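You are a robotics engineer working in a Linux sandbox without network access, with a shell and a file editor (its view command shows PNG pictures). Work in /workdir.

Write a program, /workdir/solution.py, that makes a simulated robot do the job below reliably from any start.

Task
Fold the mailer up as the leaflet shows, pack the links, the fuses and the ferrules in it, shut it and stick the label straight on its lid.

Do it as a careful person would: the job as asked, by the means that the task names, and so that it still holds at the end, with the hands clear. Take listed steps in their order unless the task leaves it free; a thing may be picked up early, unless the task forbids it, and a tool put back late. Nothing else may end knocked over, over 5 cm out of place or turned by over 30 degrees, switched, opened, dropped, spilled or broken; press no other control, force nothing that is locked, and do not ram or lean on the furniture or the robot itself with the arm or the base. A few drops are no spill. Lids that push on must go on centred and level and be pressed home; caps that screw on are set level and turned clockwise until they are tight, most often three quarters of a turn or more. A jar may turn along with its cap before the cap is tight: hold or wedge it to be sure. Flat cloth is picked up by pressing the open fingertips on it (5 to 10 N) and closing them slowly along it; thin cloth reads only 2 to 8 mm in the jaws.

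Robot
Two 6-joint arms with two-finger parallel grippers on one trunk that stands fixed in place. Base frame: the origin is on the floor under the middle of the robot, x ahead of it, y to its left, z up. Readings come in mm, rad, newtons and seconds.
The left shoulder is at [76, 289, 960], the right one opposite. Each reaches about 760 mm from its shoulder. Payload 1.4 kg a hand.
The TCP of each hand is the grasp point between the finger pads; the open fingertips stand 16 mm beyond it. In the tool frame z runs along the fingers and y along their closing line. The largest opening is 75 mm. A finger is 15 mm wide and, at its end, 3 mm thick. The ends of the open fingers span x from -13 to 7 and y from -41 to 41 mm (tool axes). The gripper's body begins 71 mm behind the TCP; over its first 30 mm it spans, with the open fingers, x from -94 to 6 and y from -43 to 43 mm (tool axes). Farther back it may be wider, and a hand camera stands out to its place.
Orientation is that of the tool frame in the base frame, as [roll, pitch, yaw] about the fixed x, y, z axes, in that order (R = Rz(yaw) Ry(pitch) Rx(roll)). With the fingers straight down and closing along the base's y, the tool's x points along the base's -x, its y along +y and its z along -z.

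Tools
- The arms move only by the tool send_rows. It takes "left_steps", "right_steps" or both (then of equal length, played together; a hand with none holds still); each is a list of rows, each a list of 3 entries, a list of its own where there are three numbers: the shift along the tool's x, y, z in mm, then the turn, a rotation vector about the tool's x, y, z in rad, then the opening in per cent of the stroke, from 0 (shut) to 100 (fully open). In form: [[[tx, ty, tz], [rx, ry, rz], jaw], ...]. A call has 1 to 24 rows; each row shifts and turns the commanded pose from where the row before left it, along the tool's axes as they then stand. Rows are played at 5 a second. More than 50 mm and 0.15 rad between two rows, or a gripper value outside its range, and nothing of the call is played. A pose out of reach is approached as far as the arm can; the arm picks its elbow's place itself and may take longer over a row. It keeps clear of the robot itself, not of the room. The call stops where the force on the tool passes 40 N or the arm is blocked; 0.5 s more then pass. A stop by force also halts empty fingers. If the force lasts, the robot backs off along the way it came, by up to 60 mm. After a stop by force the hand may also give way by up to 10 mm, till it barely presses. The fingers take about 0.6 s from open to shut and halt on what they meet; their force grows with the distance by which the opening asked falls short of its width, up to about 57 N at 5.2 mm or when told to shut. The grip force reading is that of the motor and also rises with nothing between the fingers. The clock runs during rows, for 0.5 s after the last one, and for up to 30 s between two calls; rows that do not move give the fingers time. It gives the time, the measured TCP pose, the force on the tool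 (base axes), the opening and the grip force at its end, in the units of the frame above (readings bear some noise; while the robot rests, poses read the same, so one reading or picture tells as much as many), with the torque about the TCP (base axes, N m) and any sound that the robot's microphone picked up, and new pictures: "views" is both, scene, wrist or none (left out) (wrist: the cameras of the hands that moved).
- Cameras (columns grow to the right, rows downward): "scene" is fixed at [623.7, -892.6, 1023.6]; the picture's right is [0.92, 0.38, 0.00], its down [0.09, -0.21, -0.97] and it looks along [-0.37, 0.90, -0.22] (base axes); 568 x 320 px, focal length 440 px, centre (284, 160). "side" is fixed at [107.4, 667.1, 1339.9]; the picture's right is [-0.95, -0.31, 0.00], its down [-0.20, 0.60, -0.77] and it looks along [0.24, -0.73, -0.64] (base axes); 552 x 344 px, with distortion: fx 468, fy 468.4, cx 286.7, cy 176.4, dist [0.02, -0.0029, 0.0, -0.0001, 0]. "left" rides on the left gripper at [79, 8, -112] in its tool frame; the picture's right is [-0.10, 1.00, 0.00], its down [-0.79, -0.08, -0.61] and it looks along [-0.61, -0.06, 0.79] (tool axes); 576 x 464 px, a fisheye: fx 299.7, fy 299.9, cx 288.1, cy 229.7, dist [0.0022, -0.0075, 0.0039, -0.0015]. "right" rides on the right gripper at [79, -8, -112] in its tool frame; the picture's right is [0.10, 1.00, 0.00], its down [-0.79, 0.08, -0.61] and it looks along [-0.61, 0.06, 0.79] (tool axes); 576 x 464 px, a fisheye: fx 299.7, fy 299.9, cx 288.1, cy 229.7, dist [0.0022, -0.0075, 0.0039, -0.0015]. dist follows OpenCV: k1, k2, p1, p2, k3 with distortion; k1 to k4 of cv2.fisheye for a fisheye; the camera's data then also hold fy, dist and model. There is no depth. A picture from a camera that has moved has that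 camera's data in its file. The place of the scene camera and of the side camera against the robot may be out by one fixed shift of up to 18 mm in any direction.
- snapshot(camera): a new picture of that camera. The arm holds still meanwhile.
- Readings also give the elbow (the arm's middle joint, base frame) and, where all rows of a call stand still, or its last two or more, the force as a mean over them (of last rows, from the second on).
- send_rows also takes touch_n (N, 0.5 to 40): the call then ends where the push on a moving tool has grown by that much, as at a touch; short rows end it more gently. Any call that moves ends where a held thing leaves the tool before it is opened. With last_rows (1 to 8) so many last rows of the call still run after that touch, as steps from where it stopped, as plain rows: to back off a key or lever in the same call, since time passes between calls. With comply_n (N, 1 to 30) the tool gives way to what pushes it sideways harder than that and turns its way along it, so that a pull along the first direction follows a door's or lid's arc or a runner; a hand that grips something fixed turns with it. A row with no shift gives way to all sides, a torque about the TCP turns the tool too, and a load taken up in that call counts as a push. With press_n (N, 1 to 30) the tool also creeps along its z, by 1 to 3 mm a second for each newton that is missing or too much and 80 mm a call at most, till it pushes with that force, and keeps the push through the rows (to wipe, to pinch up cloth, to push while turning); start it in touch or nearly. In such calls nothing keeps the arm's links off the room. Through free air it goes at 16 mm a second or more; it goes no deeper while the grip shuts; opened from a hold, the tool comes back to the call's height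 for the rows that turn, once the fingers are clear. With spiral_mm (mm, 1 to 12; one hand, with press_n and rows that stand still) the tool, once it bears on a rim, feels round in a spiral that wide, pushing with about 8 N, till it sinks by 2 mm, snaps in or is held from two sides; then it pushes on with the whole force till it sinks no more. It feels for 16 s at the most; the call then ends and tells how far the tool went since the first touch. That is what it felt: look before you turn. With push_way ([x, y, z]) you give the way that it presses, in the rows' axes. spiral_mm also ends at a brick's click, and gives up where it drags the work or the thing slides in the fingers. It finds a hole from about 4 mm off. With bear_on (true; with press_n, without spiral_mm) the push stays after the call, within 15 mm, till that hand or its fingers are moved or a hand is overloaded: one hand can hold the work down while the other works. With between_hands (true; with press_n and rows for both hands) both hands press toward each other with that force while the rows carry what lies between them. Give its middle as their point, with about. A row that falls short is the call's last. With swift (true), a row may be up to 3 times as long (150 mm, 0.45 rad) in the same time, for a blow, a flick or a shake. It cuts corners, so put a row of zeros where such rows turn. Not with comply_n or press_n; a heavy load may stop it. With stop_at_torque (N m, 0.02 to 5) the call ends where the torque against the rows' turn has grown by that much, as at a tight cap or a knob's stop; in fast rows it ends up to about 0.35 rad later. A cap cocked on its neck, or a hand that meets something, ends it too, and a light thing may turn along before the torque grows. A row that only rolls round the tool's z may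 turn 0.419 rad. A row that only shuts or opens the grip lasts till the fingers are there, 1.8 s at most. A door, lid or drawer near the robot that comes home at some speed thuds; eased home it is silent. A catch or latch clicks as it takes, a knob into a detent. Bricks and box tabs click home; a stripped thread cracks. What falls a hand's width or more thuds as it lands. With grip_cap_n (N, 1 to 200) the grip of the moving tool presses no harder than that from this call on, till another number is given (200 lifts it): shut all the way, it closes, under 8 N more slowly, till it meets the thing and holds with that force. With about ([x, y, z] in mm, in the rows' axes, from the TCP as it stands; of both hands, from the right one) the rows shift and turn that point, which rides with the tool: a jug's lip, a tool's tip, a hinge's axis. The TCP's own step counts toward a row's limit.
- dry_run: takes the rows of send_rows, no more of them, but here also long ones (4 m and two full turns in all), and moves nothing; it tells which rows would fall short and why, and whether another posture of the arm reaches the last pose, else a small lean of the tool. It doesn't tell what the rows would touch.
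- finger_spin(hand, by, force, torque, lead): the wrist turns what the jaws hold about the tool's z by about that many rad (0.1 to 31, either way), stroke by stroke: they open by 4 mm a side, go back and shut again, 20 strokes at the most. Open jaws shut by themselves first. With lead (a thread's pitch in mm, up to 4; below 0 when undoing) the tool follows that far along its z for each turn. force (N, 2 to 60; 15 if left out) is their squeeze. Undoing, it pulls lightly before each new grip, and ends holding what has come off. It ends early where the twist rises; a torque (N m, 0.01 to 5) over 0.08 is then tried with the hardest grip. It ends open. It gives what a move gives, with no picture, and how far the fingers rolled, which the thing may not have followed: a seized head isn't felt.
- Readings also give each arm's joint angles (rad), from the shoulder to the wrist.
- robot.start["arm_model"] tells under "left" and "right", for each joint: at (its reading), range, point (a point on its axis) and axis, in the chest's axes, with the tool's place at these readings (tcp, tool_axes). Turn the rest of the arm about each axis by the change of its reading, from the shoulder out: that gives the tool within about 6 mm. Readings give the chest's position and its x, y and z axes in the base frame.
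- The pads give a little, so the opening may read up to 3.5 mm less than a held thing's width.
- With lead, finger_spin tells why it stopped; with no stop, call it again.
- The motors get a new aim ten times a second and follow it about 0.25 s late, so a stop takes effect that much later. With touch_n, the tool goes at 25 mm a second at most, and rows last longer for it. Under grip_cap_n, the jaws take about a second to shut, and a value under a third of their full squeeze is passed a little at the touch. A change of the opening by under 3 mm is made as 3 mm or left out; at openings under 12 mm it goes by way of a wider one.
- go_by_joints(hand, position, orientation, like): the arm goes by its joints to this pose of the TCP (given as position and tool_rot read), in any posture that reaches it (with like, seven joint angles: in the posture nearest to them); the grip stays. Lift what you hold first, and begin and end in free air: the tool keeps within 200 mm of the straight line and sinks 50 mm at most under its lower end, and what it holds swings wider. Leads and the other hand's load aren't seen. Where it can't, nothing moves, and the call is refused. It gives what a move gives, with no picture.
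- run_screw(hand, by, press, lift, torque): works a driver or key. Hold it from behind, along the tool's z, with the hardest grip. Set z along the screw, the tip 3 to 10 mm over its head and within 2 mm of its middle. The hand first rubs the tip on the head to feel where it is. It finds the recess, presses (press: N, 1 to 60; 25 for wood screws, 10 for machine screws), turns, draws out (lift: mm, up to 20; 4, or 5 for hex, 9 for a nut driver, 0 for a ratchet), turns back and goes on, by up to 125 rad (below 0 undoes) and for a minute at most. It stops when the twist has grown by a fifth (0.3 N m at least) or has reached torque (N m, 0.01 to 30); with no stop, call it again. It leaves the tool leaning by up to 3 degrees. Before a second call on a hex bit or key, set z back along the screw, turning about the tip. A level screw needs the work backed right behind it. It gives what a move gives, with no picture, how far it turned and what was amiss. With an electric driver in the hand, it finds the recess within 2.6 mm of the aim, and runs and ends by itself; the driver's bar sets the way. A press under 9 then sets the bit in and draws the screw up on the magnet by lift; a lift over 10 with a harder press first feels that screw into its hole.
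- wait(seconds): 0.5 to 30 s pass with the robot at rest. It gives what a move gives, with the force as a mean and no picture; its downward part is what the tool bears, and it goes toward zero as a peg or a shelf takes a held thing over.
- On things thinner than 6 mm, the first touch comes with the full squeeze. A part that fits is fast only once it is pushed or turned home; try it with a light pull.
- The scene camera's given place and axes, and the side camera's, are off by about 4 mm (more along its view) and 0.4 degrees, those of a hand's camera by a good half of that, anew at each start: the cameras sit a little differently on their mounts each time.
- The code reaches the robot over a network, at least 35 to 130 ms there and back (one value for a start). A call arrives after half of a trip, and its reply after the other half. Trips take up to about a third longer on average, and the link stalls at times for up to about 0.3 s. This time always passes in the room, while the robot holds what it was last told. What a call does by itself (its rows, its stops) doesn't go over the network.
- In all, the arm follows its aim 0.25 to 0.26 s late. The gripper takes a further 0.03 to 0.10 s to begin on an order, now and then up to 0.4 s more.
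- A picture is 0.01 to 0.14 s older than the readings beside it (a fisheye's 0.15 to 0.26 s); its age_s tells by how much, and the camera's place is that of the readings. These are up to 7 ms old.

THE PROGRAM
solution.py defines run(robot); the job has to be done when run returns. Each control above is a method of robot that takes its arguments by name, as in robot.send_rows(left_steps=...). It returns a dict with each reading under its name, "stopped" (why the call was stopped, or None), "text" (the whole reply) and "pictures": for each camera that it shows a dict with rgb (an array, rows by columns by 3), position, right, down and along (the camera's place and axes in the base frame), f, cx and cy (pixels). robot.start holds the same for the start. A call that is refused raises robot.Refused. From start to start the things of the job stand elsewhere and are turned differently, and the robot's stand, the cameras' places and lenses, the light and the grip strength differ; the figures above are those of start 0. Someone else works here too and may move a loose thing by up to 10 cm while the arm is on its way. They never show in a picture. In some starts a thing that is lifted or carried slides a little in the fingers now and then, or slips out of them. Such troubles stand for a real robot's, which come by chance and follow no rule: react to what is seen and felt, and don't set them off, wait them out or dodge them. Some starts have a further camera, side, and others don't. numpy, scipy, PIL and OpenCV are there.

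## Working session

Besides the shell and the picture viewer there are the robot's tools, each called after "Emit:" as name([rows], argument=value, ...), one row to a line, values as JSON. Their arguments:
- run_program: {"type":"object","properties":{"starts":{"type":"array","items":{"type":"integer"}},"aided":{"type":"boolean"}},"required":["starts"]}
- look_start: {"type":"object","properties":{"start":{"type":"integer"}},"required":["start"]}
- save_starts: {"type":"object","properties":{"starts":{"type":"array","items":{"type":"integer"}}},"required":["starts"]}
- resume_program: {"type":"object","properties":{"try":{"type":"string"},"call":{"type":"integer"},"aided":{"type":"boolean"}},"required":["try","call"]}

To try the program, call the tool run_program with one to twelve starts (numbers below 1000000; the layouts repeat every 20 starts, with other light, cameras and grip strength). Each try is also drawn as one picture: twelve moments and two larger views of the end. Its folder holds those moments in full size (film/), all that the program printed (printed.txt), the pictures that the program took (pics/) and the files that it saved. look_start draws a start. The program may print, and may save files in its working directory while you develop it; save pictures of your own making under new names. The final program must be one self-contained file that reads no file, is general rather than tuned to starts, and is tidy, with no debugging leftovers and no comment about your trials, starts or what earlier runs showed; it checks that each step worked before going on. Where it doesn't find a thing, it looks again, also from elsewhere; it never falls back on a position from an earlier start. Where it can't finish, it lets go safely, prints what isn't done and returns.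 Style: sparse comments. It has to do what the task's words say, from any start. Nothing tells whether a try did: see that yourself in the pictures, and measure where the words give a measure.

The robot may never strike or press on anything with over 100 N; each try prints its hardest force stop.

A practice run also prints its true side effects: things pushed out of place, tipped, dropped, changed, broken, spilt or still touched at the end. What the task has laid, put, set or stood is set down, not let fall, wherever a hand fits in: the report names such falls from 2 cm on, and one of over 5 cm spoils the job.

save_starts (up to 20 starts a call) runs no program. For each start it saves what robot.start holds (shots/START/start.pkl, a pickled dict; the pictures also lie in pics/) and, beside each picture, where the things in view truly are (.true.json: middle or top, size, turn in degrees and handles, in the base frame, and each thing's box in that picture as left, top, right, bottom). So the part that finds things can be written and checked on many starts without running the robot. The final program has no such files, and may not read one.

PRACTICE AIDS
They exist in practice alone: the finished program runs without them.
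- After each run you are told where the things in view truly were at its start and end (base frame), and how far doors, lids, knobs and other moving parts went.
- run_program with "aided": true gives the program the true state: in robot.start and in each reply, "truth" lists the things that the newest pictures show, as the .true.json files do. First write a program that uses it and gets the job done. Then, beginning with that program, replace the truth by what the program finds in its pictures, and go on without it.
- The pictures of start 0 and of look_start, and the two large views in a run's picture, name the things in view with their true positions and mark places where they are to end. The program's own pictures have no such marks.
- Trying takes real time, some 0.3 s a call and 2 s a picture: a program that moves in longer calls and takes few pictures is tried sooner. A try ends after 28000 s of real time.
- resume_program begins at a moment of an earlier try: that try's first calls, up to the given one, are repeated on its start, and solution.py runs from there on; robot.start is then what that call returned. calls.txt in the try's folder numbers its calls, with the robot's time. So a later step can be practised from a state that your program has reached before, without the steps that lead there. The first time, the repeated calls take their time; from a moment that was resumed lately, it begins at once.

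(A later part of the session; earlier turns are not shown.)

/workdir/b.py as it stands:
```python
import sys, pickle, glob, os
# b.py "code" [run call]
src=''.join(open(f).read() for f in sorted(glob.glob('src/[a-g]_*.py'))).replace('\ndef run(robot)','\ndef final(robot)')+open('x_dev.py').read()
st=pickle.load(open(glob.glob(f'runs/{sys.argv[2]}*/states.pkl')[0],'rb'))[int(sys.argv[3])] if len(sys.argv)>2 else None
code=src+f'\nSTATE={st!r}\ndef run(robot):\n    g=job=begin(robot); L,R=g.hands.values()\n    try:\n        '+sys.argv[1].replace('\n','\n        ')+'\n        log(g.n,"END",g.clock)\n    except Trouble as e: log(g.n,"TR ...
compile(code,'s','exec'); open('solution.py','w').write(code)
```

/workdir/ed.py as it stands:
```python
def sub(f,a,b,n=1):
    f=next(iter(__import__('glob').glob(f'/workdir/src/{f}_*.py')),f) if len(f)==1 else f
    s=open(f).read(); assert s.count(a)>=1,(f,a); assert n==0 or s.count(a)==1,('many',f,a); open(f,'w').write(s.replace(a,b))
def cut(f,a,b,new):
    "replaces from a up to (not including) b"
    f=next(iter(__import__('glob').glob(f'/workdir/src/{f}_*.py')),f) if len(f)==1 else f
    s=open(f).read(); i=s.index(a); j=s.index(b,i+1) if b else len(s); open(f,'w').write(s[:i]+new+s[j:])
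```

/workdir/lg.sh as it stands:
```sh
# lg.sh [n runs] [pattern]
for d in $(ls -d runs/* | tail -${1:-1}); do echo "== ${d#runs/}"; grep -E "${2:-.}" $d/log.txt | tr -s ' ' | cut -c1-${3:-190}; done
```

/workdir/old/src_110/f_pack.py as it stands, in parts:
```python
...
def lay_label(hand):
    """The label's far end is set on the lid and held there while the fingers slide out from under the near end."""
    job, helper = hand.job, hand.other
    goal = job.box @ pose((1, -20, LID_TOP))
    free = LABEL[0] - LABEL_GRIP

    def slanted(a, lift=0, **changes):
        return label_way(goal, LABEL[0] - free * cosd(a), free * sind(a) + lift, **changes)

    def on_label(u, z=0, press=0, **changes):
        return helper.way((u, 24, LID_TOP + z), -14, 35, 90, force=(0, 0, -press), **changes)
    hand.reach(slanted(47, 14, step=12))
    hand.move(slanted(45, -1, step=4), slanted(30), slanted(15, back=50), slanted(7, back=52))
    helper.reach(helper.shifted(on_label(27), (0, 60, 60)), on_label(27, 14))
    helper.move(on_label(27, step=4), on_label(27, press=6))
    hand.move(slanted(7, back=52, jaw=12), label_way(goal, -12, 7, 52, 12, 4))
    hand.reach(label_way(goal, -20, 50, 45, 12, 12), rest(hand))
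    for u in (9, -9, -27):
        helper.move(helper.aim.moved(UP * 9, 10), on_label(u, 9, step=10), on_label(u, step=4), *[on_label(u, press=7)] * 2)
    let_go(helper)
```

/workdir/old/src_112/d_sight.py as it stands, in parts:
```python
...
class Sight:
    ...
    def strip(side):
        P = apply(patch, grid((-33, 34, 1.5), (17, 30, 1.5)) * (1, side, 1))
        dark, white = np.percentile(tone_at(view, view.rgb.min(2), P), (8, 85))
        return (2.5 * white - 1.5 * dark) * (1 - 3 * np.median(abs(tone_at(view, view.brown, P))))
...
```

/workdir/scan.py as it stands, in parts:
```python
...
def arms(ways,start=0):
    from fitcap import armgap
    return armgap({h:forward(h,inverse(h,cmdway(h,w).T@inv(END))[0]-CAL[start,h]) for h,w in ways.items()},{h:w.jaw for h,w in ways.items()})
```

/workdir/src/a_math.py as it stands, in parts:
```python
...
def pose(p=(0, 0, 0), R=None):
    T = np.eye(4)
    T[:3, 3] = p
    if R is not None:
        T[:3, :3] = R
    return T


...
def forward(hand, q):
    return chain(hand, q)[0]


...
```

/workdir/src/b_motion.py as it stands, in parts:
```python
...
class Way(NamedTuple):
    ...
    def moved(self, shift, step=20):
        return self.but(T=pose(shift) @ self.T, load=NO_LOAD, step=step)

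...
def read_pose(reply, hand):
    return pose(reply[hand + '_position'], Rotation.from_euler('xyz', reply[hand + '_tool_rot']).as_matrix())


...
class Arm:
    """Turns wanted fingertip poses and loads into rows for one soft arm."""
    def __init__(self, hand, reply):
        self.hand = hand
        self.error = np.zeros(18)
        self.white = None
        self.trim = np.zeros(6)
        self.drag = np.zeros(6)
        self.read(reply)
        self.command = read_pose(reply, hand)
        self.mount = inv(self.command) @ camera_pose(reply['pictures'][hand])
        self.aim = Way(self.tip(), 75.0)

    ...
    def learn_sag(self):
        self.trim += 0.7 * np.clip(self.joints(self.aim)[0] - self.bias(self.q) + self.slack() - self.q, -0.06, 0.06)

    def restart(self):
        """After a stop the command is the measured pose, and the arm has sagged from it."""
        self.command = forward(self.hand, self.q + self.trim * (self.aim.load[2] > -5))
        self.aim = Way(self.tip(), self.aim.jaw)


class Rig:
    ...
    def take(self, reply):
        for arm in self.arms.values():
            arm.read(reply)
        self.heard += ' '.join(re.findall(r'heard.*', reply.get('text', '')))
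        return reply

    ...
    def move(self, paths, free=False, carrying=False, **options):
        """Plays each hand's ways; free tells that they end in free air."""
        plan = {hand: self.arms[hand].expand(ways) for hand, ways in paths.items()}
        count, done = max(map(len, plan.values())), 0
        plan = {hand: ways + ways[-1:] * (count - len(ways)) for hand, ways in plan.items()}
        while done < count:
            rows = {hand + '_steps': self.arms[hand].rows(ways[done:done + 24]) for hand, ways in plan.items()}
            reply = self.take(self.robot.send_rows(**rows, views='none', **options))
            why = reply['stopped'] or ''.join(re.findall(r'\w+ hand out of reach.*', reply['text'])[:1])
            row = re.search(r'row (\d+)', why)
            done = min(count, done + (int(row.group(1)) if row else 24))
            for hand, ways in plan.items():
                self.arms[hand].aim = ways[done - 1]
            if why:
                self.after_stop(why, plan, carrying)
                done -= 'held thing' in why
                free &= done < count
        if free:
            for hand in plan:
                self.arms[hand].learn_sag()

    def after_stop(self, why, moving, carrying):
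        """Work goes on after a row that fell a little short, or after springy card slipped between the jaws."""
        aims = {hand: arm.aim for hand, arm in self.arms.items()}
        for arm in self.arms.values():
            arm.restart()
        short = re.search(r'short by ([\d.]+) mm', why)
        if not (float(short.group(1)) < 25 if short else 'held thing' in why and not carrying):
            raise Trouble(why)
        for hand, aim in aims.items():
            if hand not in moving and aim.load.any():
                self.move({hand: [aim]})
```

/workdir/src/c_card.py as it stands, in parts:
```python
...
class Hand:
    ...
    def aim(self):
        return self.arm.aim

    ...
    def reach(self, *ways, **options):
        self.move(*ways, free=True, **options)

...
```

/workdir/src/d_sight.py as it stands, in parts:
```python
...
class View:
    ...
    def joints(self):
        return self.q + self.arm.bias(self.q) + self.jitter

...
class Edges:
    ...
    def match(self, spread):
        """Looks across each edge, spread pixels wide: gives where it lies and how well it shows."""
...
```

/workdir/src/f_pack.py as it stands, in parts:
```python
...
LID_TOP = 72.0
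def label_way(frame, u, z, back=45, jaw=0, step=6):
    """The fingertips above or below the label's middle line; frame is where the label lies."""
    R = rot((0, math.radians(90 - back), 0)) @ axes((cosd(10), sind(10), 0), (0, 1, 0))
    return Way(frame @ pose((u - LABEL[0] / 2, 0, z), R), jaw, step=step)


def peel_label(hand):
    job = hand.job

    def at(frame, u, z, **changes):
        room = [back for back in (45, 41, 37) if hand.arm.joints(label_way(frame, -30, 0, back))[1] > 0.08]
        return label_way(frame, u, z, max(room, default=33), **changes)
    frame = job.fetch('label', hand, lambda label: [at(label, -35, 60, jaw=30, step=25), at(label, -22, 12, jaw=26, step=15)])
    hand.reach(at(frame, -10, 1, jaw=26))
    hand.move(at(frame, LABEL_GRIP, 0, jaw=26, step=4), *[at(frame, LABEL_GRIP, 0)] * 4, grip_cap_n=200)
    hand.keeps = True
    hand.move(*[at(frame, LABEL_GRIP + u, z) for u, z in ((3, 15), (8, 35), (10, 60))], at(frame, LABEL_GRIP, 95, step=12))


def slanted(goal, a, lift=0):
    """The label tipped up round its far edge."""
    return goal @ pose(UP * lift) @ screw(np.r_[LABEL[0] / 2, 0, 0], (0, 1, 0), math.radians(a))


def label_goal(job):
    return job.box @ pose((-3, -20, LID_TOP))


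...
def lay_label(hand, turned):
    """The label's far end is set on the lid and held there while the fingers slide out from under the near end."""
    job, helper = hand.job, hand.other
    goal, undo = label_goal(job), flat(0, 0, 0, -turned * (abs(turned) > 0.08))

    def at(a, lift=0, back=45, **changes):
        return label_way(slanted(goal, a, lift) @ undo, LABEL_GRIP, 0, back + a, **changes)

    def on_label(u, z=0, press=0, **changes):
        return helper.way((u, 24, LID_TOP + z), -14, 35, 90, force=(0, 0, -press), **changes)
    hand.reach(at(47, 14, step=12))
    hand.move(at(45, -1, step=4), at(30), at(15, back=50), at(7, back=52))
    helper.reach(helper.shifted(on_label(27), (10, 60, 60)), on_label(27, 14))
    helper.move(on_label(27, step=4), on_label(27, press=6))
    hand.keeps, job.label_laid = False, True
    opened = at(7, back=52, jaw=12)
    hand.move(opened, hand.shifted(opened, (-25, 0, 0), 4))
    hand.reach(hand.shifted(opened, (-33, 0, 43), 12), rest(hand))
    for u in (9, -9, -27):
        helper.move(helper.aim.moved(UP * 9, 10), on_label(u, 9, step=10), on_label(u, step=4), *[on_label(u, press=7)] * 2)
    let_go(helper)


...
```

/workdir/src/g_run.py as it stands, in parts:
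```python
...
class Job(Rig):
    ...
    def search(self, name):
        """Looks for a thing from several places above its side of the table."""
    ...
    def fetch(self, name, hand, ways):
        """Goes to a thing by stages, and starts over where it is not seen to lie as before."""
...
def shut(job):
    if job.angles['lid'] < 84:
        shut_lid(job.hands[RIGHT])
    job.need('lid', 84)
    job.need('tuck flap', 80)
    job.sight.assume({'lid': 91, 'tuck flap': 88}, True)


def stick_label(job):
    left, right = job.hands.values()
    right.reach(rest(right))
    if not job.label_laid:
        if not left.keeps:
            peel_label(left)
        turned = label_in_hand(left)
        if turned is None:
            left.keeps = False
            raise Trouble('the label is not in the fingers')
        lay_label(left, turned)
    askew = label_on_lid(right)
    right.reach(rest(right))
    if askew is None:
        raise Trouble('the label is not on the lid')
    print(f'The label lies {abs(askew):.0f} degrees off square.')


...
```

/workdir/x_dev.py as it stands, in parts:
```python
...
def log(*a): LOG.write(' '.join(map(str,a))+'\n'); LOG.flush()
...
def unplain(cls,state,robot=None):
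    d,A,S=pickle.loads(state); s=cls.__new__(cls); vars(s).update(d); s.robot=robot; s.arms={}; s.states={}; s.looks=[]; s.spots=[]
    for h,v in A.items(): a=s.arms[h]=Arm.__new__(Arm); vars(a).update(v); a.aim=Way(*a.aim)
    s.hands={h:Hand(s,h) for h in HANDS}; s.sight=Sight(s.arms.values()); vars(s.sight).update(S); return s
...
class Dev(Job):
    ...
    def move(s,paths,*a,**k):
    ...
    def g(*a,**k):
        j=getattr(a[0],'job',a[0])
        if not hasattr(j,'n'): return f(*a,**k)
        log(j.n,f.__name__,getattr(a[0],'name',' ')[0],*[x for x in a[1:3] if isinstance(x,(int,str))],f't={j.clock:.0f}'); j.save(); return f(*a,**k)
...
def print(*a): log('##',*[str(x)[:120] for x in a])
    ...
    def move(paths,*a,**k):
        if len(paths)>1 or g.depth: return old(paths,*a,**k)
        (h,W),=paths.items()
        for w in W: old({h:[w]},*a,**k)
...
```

```bash
cd /workdir
cat > e1.py <<'EOF'
from ed import *
sub('b',"""        self.command = read_pose(reply, hand)
""","""        self.command, self.adrift = read_pose(reply, hand), True
""")
sub('b',"""        self.command = forward(self.hand, self.q + self.trim * (self.aim.load[2] > -5))
""","""        self.command, self.adrift = forward(self.hand, self.q + self.trim * (self.aim.load[2] > -5)), True
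""")
sub('b',"""            for hand in plan:
                self.arms[hand].learn_sag()
""","""            for hand in plan:
                self.anchor(hand)
                self.arms[hand].learn_sag()

    def anchor(self, hand):
        \"\"\"Rows only add to the commanded pose; a move by joints makes it known again.\"\"\"
        arm = self.arms[hand]
        if arm.adrift:
            angles = Rotation.from_matrix(arm.command[:3, :3]).as_euler('xyz')
            with suppress(self.robot.Refused):
                reply = self.take(self.robot.go_by_joints(hand=hand, position=arm.command[:3, 3].tolist(), orientation=angles.tolist(),
                                                          like=np.insert(arm.q, 2, 0).tolist()))
                arm.adrift = False
                if reply['stopped']:
                    self.after_stop(reply['stopped'], [hand], True)
""")
cut('f',"def peel_label","\n\ndef slanted",'''def peel_label(hand):
    """The label's end juts out over the feeder; the lower finger tilts it into line with the jaws before they shut."""
    job = hand.job

    def at(frame, u, z, jaw=0, step=5):
        room = [back for back in (45, 41, 37) if hand.arm.joints(label_way(frame, -30, 0, back))[1] > 0.08]
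        way = label_way(frame, u, z, max(room, default=33), jaw, step)
        return way.moved(way.T[:3, 1] * jaw / 2, step)
    frame = job.fetch('label', hand, lambda label: [at(label, -45, 50, 30, 25), at(label, -31, 3, 28, 15)])
    hand.reach(at(frame, -18, -10, 28))
    hand.move(at(frame, 6, -10, 28), at(frame, 11, 1, 20), at(frame, 17, 9, 14), *[at(frame, 18, 9)] * 4, grip_cap_n=200)
    hand.keeps = True
    hand.move(at(frame, 19, 20), at(frame, 21, 35), at(frame, 22, 60), at(frame, 12, 95, step=12))
''')
sub('f',"pose((-3, -20, LID_TOP))","pose((1, -20, LID_TOP))")
sub('x_dev.py',"a=s.arms[h]=Arm.__new__(Arm);","a=s.arms[h]=Arm.__new__(Arm); a.adrift=True;")
EOF
python3 e1.py; python3 b.py "
g.fix=0; g.film='wrist'; g.loud=1
def at(frame, u, z, jaw=0, step=5):
    room = [back for back in (45, 41, 37) if L.arm.joints(label_way(frame, -30, 0, back))[1] > 0.08]
    way = label_way(frame, u, z, max(room, default=33), jaw, step)
    return way.moved(way.T[:3, 1] * jaw / 2, step)
R.reach(rest(R))
f0 = g.fetch('label', L, lambda label: [at(label, -45, 50, 30, 25), at(label, -31, 3, 28, 15)])
for du,dz in ((0,0),(-4,0),(4,-3),(0,4),(-3,-4)):
    log('try',du,dz); frame=f0@pose((du,0,dz))
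    L.reach(at(frame, -18, -10, 28))
    try:
        L.move(at(frame, 6, -10, 28), at(frame, 11, 1, 20), at(frame, 17, 9, 14), *[at(frame, 18, 9)] * 4, grip_cap_n=200)
    except Trouble as e: log(str(e)[:90])
    L.move(at(frame,17,9,14),at(frame,17,9,20),at(frame,11,1,24),at(frame,5,-12,30),at(frame,-18,-12,30))
g.film=None; g.loud=0
whole(g,len(STEPS)-1)
" 113_start22 386
```

```text
(no output)
```

Emit:
resume_program(try="113_start22", call=386, aided=true)

```text
start 22: the program ran to its end; ended at 804 s after 51 calls; force stops 0; side effects: none; picture: runs/115_start22/film.png
truly, at the start (base frame, mm): mailer middle [270.0, -45.0, 721.0], turned -112.0 degrees; links middle [463.0, -273.0, 737.0], turned 3.0 degrees; mailer inside top [273.0, -46.0, 723.0], turned -112.0 degrees; fuses middle [467.0, -351.0, 737.0], turned 3.0 degrees; ferrules middle [470.0, -429.0, 737.0], turned 3.0 degrees; label middle [396.0, 298.0, 795.0], turned -91.0 degrees; mailer front wall middle [189.0, -13.0, 721.0], turned to 0.0 degrees (shut 90.0, open 0.0); mailer left outer wall middle [314.0, 66.0, 721.0], turned to -0.0 degrees (shut 90.0, open 0.0); mailer left front ear middle [228.0, 82.0, 721.0], turned to -0.0 degrees (shut 90.0, open 0.0); mailer back wall middle [351.0, -77.0, 721.0], turned to -0.0 degrees (shut 90.0, open 0.0); mailer left back ear middle [387.0, 19.0, 721.0], turned to 0.0 degrees (shut 90.0, open 0.0); mailer left wall top middle [328.0, 102.0, 721.0], turned to -0.0 degrees (shut 90.0, open 0.0); mailer right outer wall middle [226.0, -156.0, 721.0], turned to -0.0 degrees (shut 90.0, open 0.0); mailer right front ear middle [152.0, -109.0, 721.0], turned to -0.0 degrees (shut 90.0, open 0.0); mailer left inner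 wall middle [342.0, 137.0, 721.0], turned to -0.0 degrees (shut 90.0, open 0.0); mailer right back ear middle [311.0, -172.0, 721.0], turned to 0.0 degrees (shut 90.0, open 0.0)
truly, at the end (base frame, mm): mailer middle [394.0, -5.0, 721.0], turned -89.0 degrees; links middle [401.0, -7.0, 731.0], turned 2.0 degrees; mailer inside top [398.0, -5.0, 723.0], turned -89.0 degrees; label middle [395.0, -23.0, 792.0], turned -88.0 degrees; mailer right wall top middle [395.0, -86.0, 793.0], turned to 86.2 degrees (shut 90.0, open 0.0); mailer left wall top middle [393.0, 75.0, 792.0], turned to 94.2 degrees (shut 90.0, open 0.0); mailer right outer wall middle [396.0, -89.0, 757.0], turned to 89.6 degrees (shut 90.0, open 0.0); mailer left outer wall middle [393.0, 78.0, 757.0], turned to 89.6 degrees (shut 90.0, open 0.0); mailer right front ear middle [366.0, -86.0, 756.0], turned to 89.5 degrees (shut 90.0, open 0.0); mailer left front ear middle [364.0, 74.0, 756.0], turned to 89.5 degrees (shut 90.0, open 0.0); mailer left lid wing middle [395.0, 67.0, 764.0], turned to 89.8 degrees (shut 90.0, open 0.0); mailer right lid wing middle [398.0, -76.0, 764.0], turned to 92.0 degrees (shut 90.0, open 0.0); mailer right inner wall middle [395.0, -82.0, 758.0], turned to 93.2 degrees (shut 90.0, open 0.0); mailer left inner wall middle [393.0, 71.0, 757.0], turned to 85.2 degrees (shut 90.0, open 0.0); label feeder middle [440.0, 297.0, 757.0], turned -91.0 degrees; mailer right back ear middle [424.0, -85.0, 755.0], turned to 89.5 degrees (shut 90.0, open 0.0)
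truly, parts that move: mailer front wall turns from 90 (shut) to 0 (open) degrees: 0 at the start, 0 to 151.5 on the way, 89.3 at the end; mailer left outer wall turns from 90 (shut) to 0 (open) degrees: -0 at the start, -0 to 90.4 on the way, 89.6 at the end; mailer left front ear turns from 90 (shut) to 0 (open) degrees: -0 at the start, -38.5 to 167.7 on the way, 89.5 at the end; mailer back wall turns from 90 (shut) to 0 (open) degrees: -0 at the start, -0.3 to 154.7 on the way, 91.1 at the end; mailer left back ear turns from 90 (shut) to 0 (open) degrees: 0 at the start, -51.7 to 165.2 on the way, 89.5 at the end; mailer left wall top turns from 90 (shut) to 0 (open) degrees: -0 at the start, -1.1 to 94.4 on the way, 94.2 at the end; mailer right outer wall turns from 90 (shut) to 0 (open) degrees: -0 at the start, -0.9 to 90.4 on the way, 89.6 at the end; mailer right front ear turns from 90 (shut) to 0 (open) degrees: -0 at the start, -38.5 to 167.1 on the way, 89.5 at the end
```

```bash
cd /workdir; ./lg.sh 1 . 130
```

```text
== 115_start22
 388 run r e0,2,1 F-2,0,0 w0 fuses@3,2,26,1,0
 390 fetch l e0,-1,5 F0,2,-1 w30 
 391 spot label -4,2,0,-1 
 392 fetch l e-2,2,-2 F-2,0,1 w27 
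 393 spot label -4,1,0,0 
try 0 0
 394 run l e2,0,0 F-3,0,1 w27 
 395 run l e2,-1,3 F1,-1,1 w0 label@12,305,84,-91,0
 396 run l e1,-1,2 F2,0,1 w31 label@7,305,75,-91,2
try -4 0
 397 run l e0,0,2 F1,1,-2 w28 
 398 run l e5,-1,3 F0,1,3 w0 label@11,305,84,-90,0
 399 run l e1,-1,1 F2,0,-3 w29 label@12,305,74,-91,1
try 4 -3
 400 run l e-1,1,-2 F0,0,2 w29 
 401 run l e1,0,-1 F1,0,2 w0 label@9,306,84,-90,1
 402 run l e2,-2,3 F2,0,-3 w31 label@5,306,74,-90,0
try 0 4
 403 run l e2,-1,2 F2,1,-2 w28 
 404 run l e1,0,0 F1,0,1 w0 label@7,307,86,-90,13
 405 run l e1,-1,1 F2,0,0 w31 label@-2,308,75,-90,2
try -3 -4
 406 run l e0,0,-1 F-1,0,1 w28 
 407 run l e-2,0,0 F1,1,2 w0 label@-4,310,86,-90,8
 408 run l e0,0,1 F2,-1,-3 w31 label@-8,309,74,-86,0
409 peel_label l t=757
 411 spot label -3,2,0,0 
 413 spot label -4,1,0,-2 
 419 look label@13,-18,123,-88,48 | e0,0,-1 Rtop+6 Rinner-6
 turned -0.0
 422 snap hover label-tip 16,1,-23 yaw -87.0 tilt 48 w0.2
422 lay_label l t=774
 423 lay_label l e0,-1,1 F1,0,1 w0 label@12,-19,110,-89,49
 424 lay_label l e1,0,2 F1,0,1 w0 label@4,-18,78,-89,3
 425 lay_label r e0,0,1 F-2,-1,1 w0 
 426 lay_label r e0,0,3 F3,0,12 w0 
 427 lay_label l e0,2,0 F1,-3,-1 w12 label@1,-18,72,-89,3
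 428 lay_label l e-2,1,-1 F-2,0,0 w0 
 429 lay_label r e0,1,2 F2,-1,11 w0 
 430 lay_label r e-1,0,1 F1,-1,10 w0 
 431 lay_label r e-1,1,0 F0,0,9 w0 
 432 let_go r e-1,1,-2 F1,1,-2 w0 
 435 look | e-1,-1,0 Rtop+6 Rinner-6
## The label lies 4 degrees off square.
437 END 803.9
```

```bash
cd /workdir; ls runs/115_start22/pics | tail -14; cat > t2.py <<'EOF'
import cv2,glob,numpy as np
P=sorted(glob.glob('/workdir/runs/115_start22/pics/*_right.png'))
ims=[cv2.resize(cv2.imread(p)[:260,130:450],None,fx=2,fy=2,interpolation=cv2.INTER_CUBIC) for p in (P[-7],P[-2],P[-1])]
cv2.imwrite('/workdir/v/a.png',np.hstack(ims))
EOF
./r t2.py
```

```text
477_right.json
477_right.png
478_right.json
478_right.png
479_right.json
479_right.png
480_right.json
480_right.png
482_left.json
482_left.png
483_right.json
483_right.png
484_scene.json
484_scene.png
```

View /workdir/v/a.png

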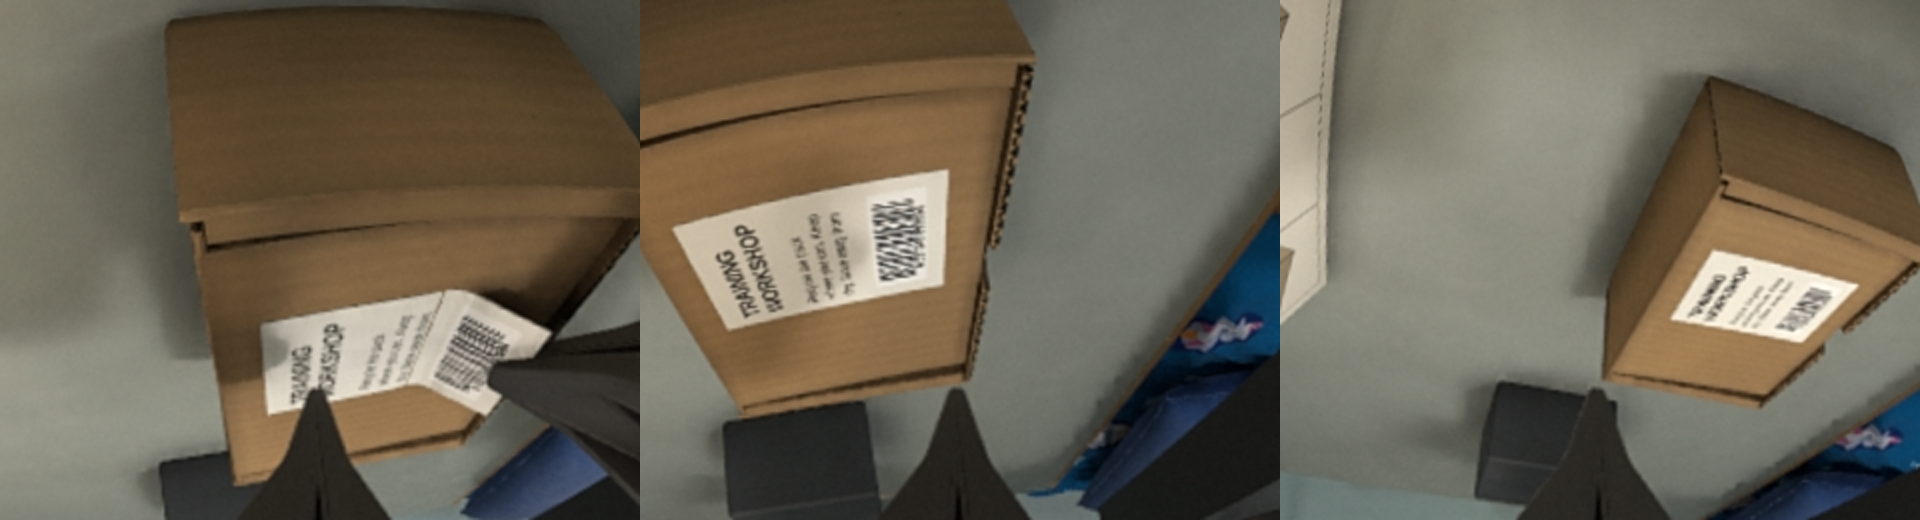

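```bash
cd /workdir; cat > e1.py <<'EOF'
from ed import *
sub('f',"for u in (9, -9, -27):","for u in range(17, -35, -12):")
sub('g',"""    print(f'The label lies {abs(askew):.0f} degrees off square.')
""","""    if abs(askew) > 9:
        print(f'The label lies {abs(askew):.0f} degrees askew.')
""")
sub('x_dev.py',"g.film='wrist'; g.loud=1\n","pass\n")
EOF
python3 e1.py
cat > an.py <<'EOF'
# an.py N: anomalies of the last N runs
import sys,glob,re
for d in sorted(glob.glob('/workdir/runs/*'))[-int(sys.argv[1]):]:
    L=[re.sub(r'\s+',' ',l.strip()) for l in open(d+'/log.txt')]; out=[]; last={}; step=''; n=0; keep=0
    for l in L:
        m=re.match(r'\d+ (\w+) .*t=\d+',l)
        if m: step=re.sub(r' t=\d+','',l); n=0; continue
        l=re.sub(r' [LR](top|inner)[+-][5-7]\b(?!\()','',l)
        exp=re.findall(r'(\w+)([+-]\d+)\((\d+)\)(\??)',l); n+=bool(exp); why=''
        if re.search('##|TROUBLE|Error|leant|limit|out of reach|blocked|thud',l): why='!'; keep=0
        elif exp and n>1 and not re.search('trim|crease|stand_side|shut',step): why='again'
        elif any(abs(int(e))>11 and not q for _,e,_,q in exp): why='est'
        elif ' spot ' in l and ('False' in l or max(map(abs,map(int,re.search(r'spot \w+ (\S+)',l).group(1).split(','))))>10): why='spot'
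        elif (e:=re.search(r'\| e(\S+)',l)) and max(map(abs,map(int,e.group(1).split(','))))>5: why='place'
        elif re.search(r'FIT(-|0\.[01])',l): why='fit'
        if why: out.append(f'[{step}] {l[:150]}')
        for k,v in re.findall(r'(links|fuses|ferrules|label)@(\S+)',l): last[k]=v
        for k,v in re.findall(r'\b(tuck|[LR]wing|[LR]frontE|[LR]backE|[LR]inner)=(\d+)',l):
            if re.search(k+r'[+-]\d+\(',l): last.setdefault(k,[]).append(v)
    print('==',d[14:],L[-1][:40],*[f"{k}:{v if isinstance(v,str) else '/'.join(v)}" for k,v in last.items()])
    for o in out[:14]: print('  ',o)
EOF
python3 an.py 5; python3 b.py "g.fix=0; whole(g)"
```

```text
== 113_start22 432 END 781.3 LbackE:24/26/98 links:5,-2,10,1,0 fuses:-1,3,26,0,0 ferrules:3,-2,42,0,0 RbackE:95 RfrontE:99 Rinner:24/48 LfrontE:100 Linner:26/48 tuck:58/88 Rwing:92 Lwing:90 label:-3,-21,71,-90,3
   [386 peel_label l] ! 392 stopped in row 10 (left hand): the force on the tool passed its limit at 40 N (the readings are from after the
   [386 peel_label l] ## Trying again: stopped in row 10 (left hand): the force on the tool passed its limit at 40 N (the readings are from after the stop); th
   [417 lay_label l] ## The label lies 2 degrees off square.
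== 113_start29 421 END 791.6 LbackE:23/24/94 RbackE:96 RfrontE:103 Rinner:25/50 LfrontE:103 Linner:23/44 links:4,-1,10,0,0 fuses:2,0,26,0,0 ferrules:4,1,42,0,0 tuck:60/88 Rwing:89 Lwing:94 label:-3,-21,72,-91,3
   [406 lay_label l] ## The label lies 1 degrees off square.
== 113_start37 405 END 777.6 LbackE:21/24/92 RbackE:95 RfrontE:103 Rinner:25/50 LfrontE:172 Linner:25/49 links:11,1,10,-179,0 fuses:6,1,26,181,0 ferrules:8,0,42,180,0 tuck:60/88 Rwing:93 Lwing:92 label:-5,-24,72,-90,3
   [390 lay_label l] ## The label lies 0 degrees off square.
== 114_start22 12 END 20.8
== 115_start22 437 END 803.9 fuses:3,2,26,1,0 label:1,-18,72,-89,3
   [422 lay_label l] ## The label lies 4 degrees off square.
```

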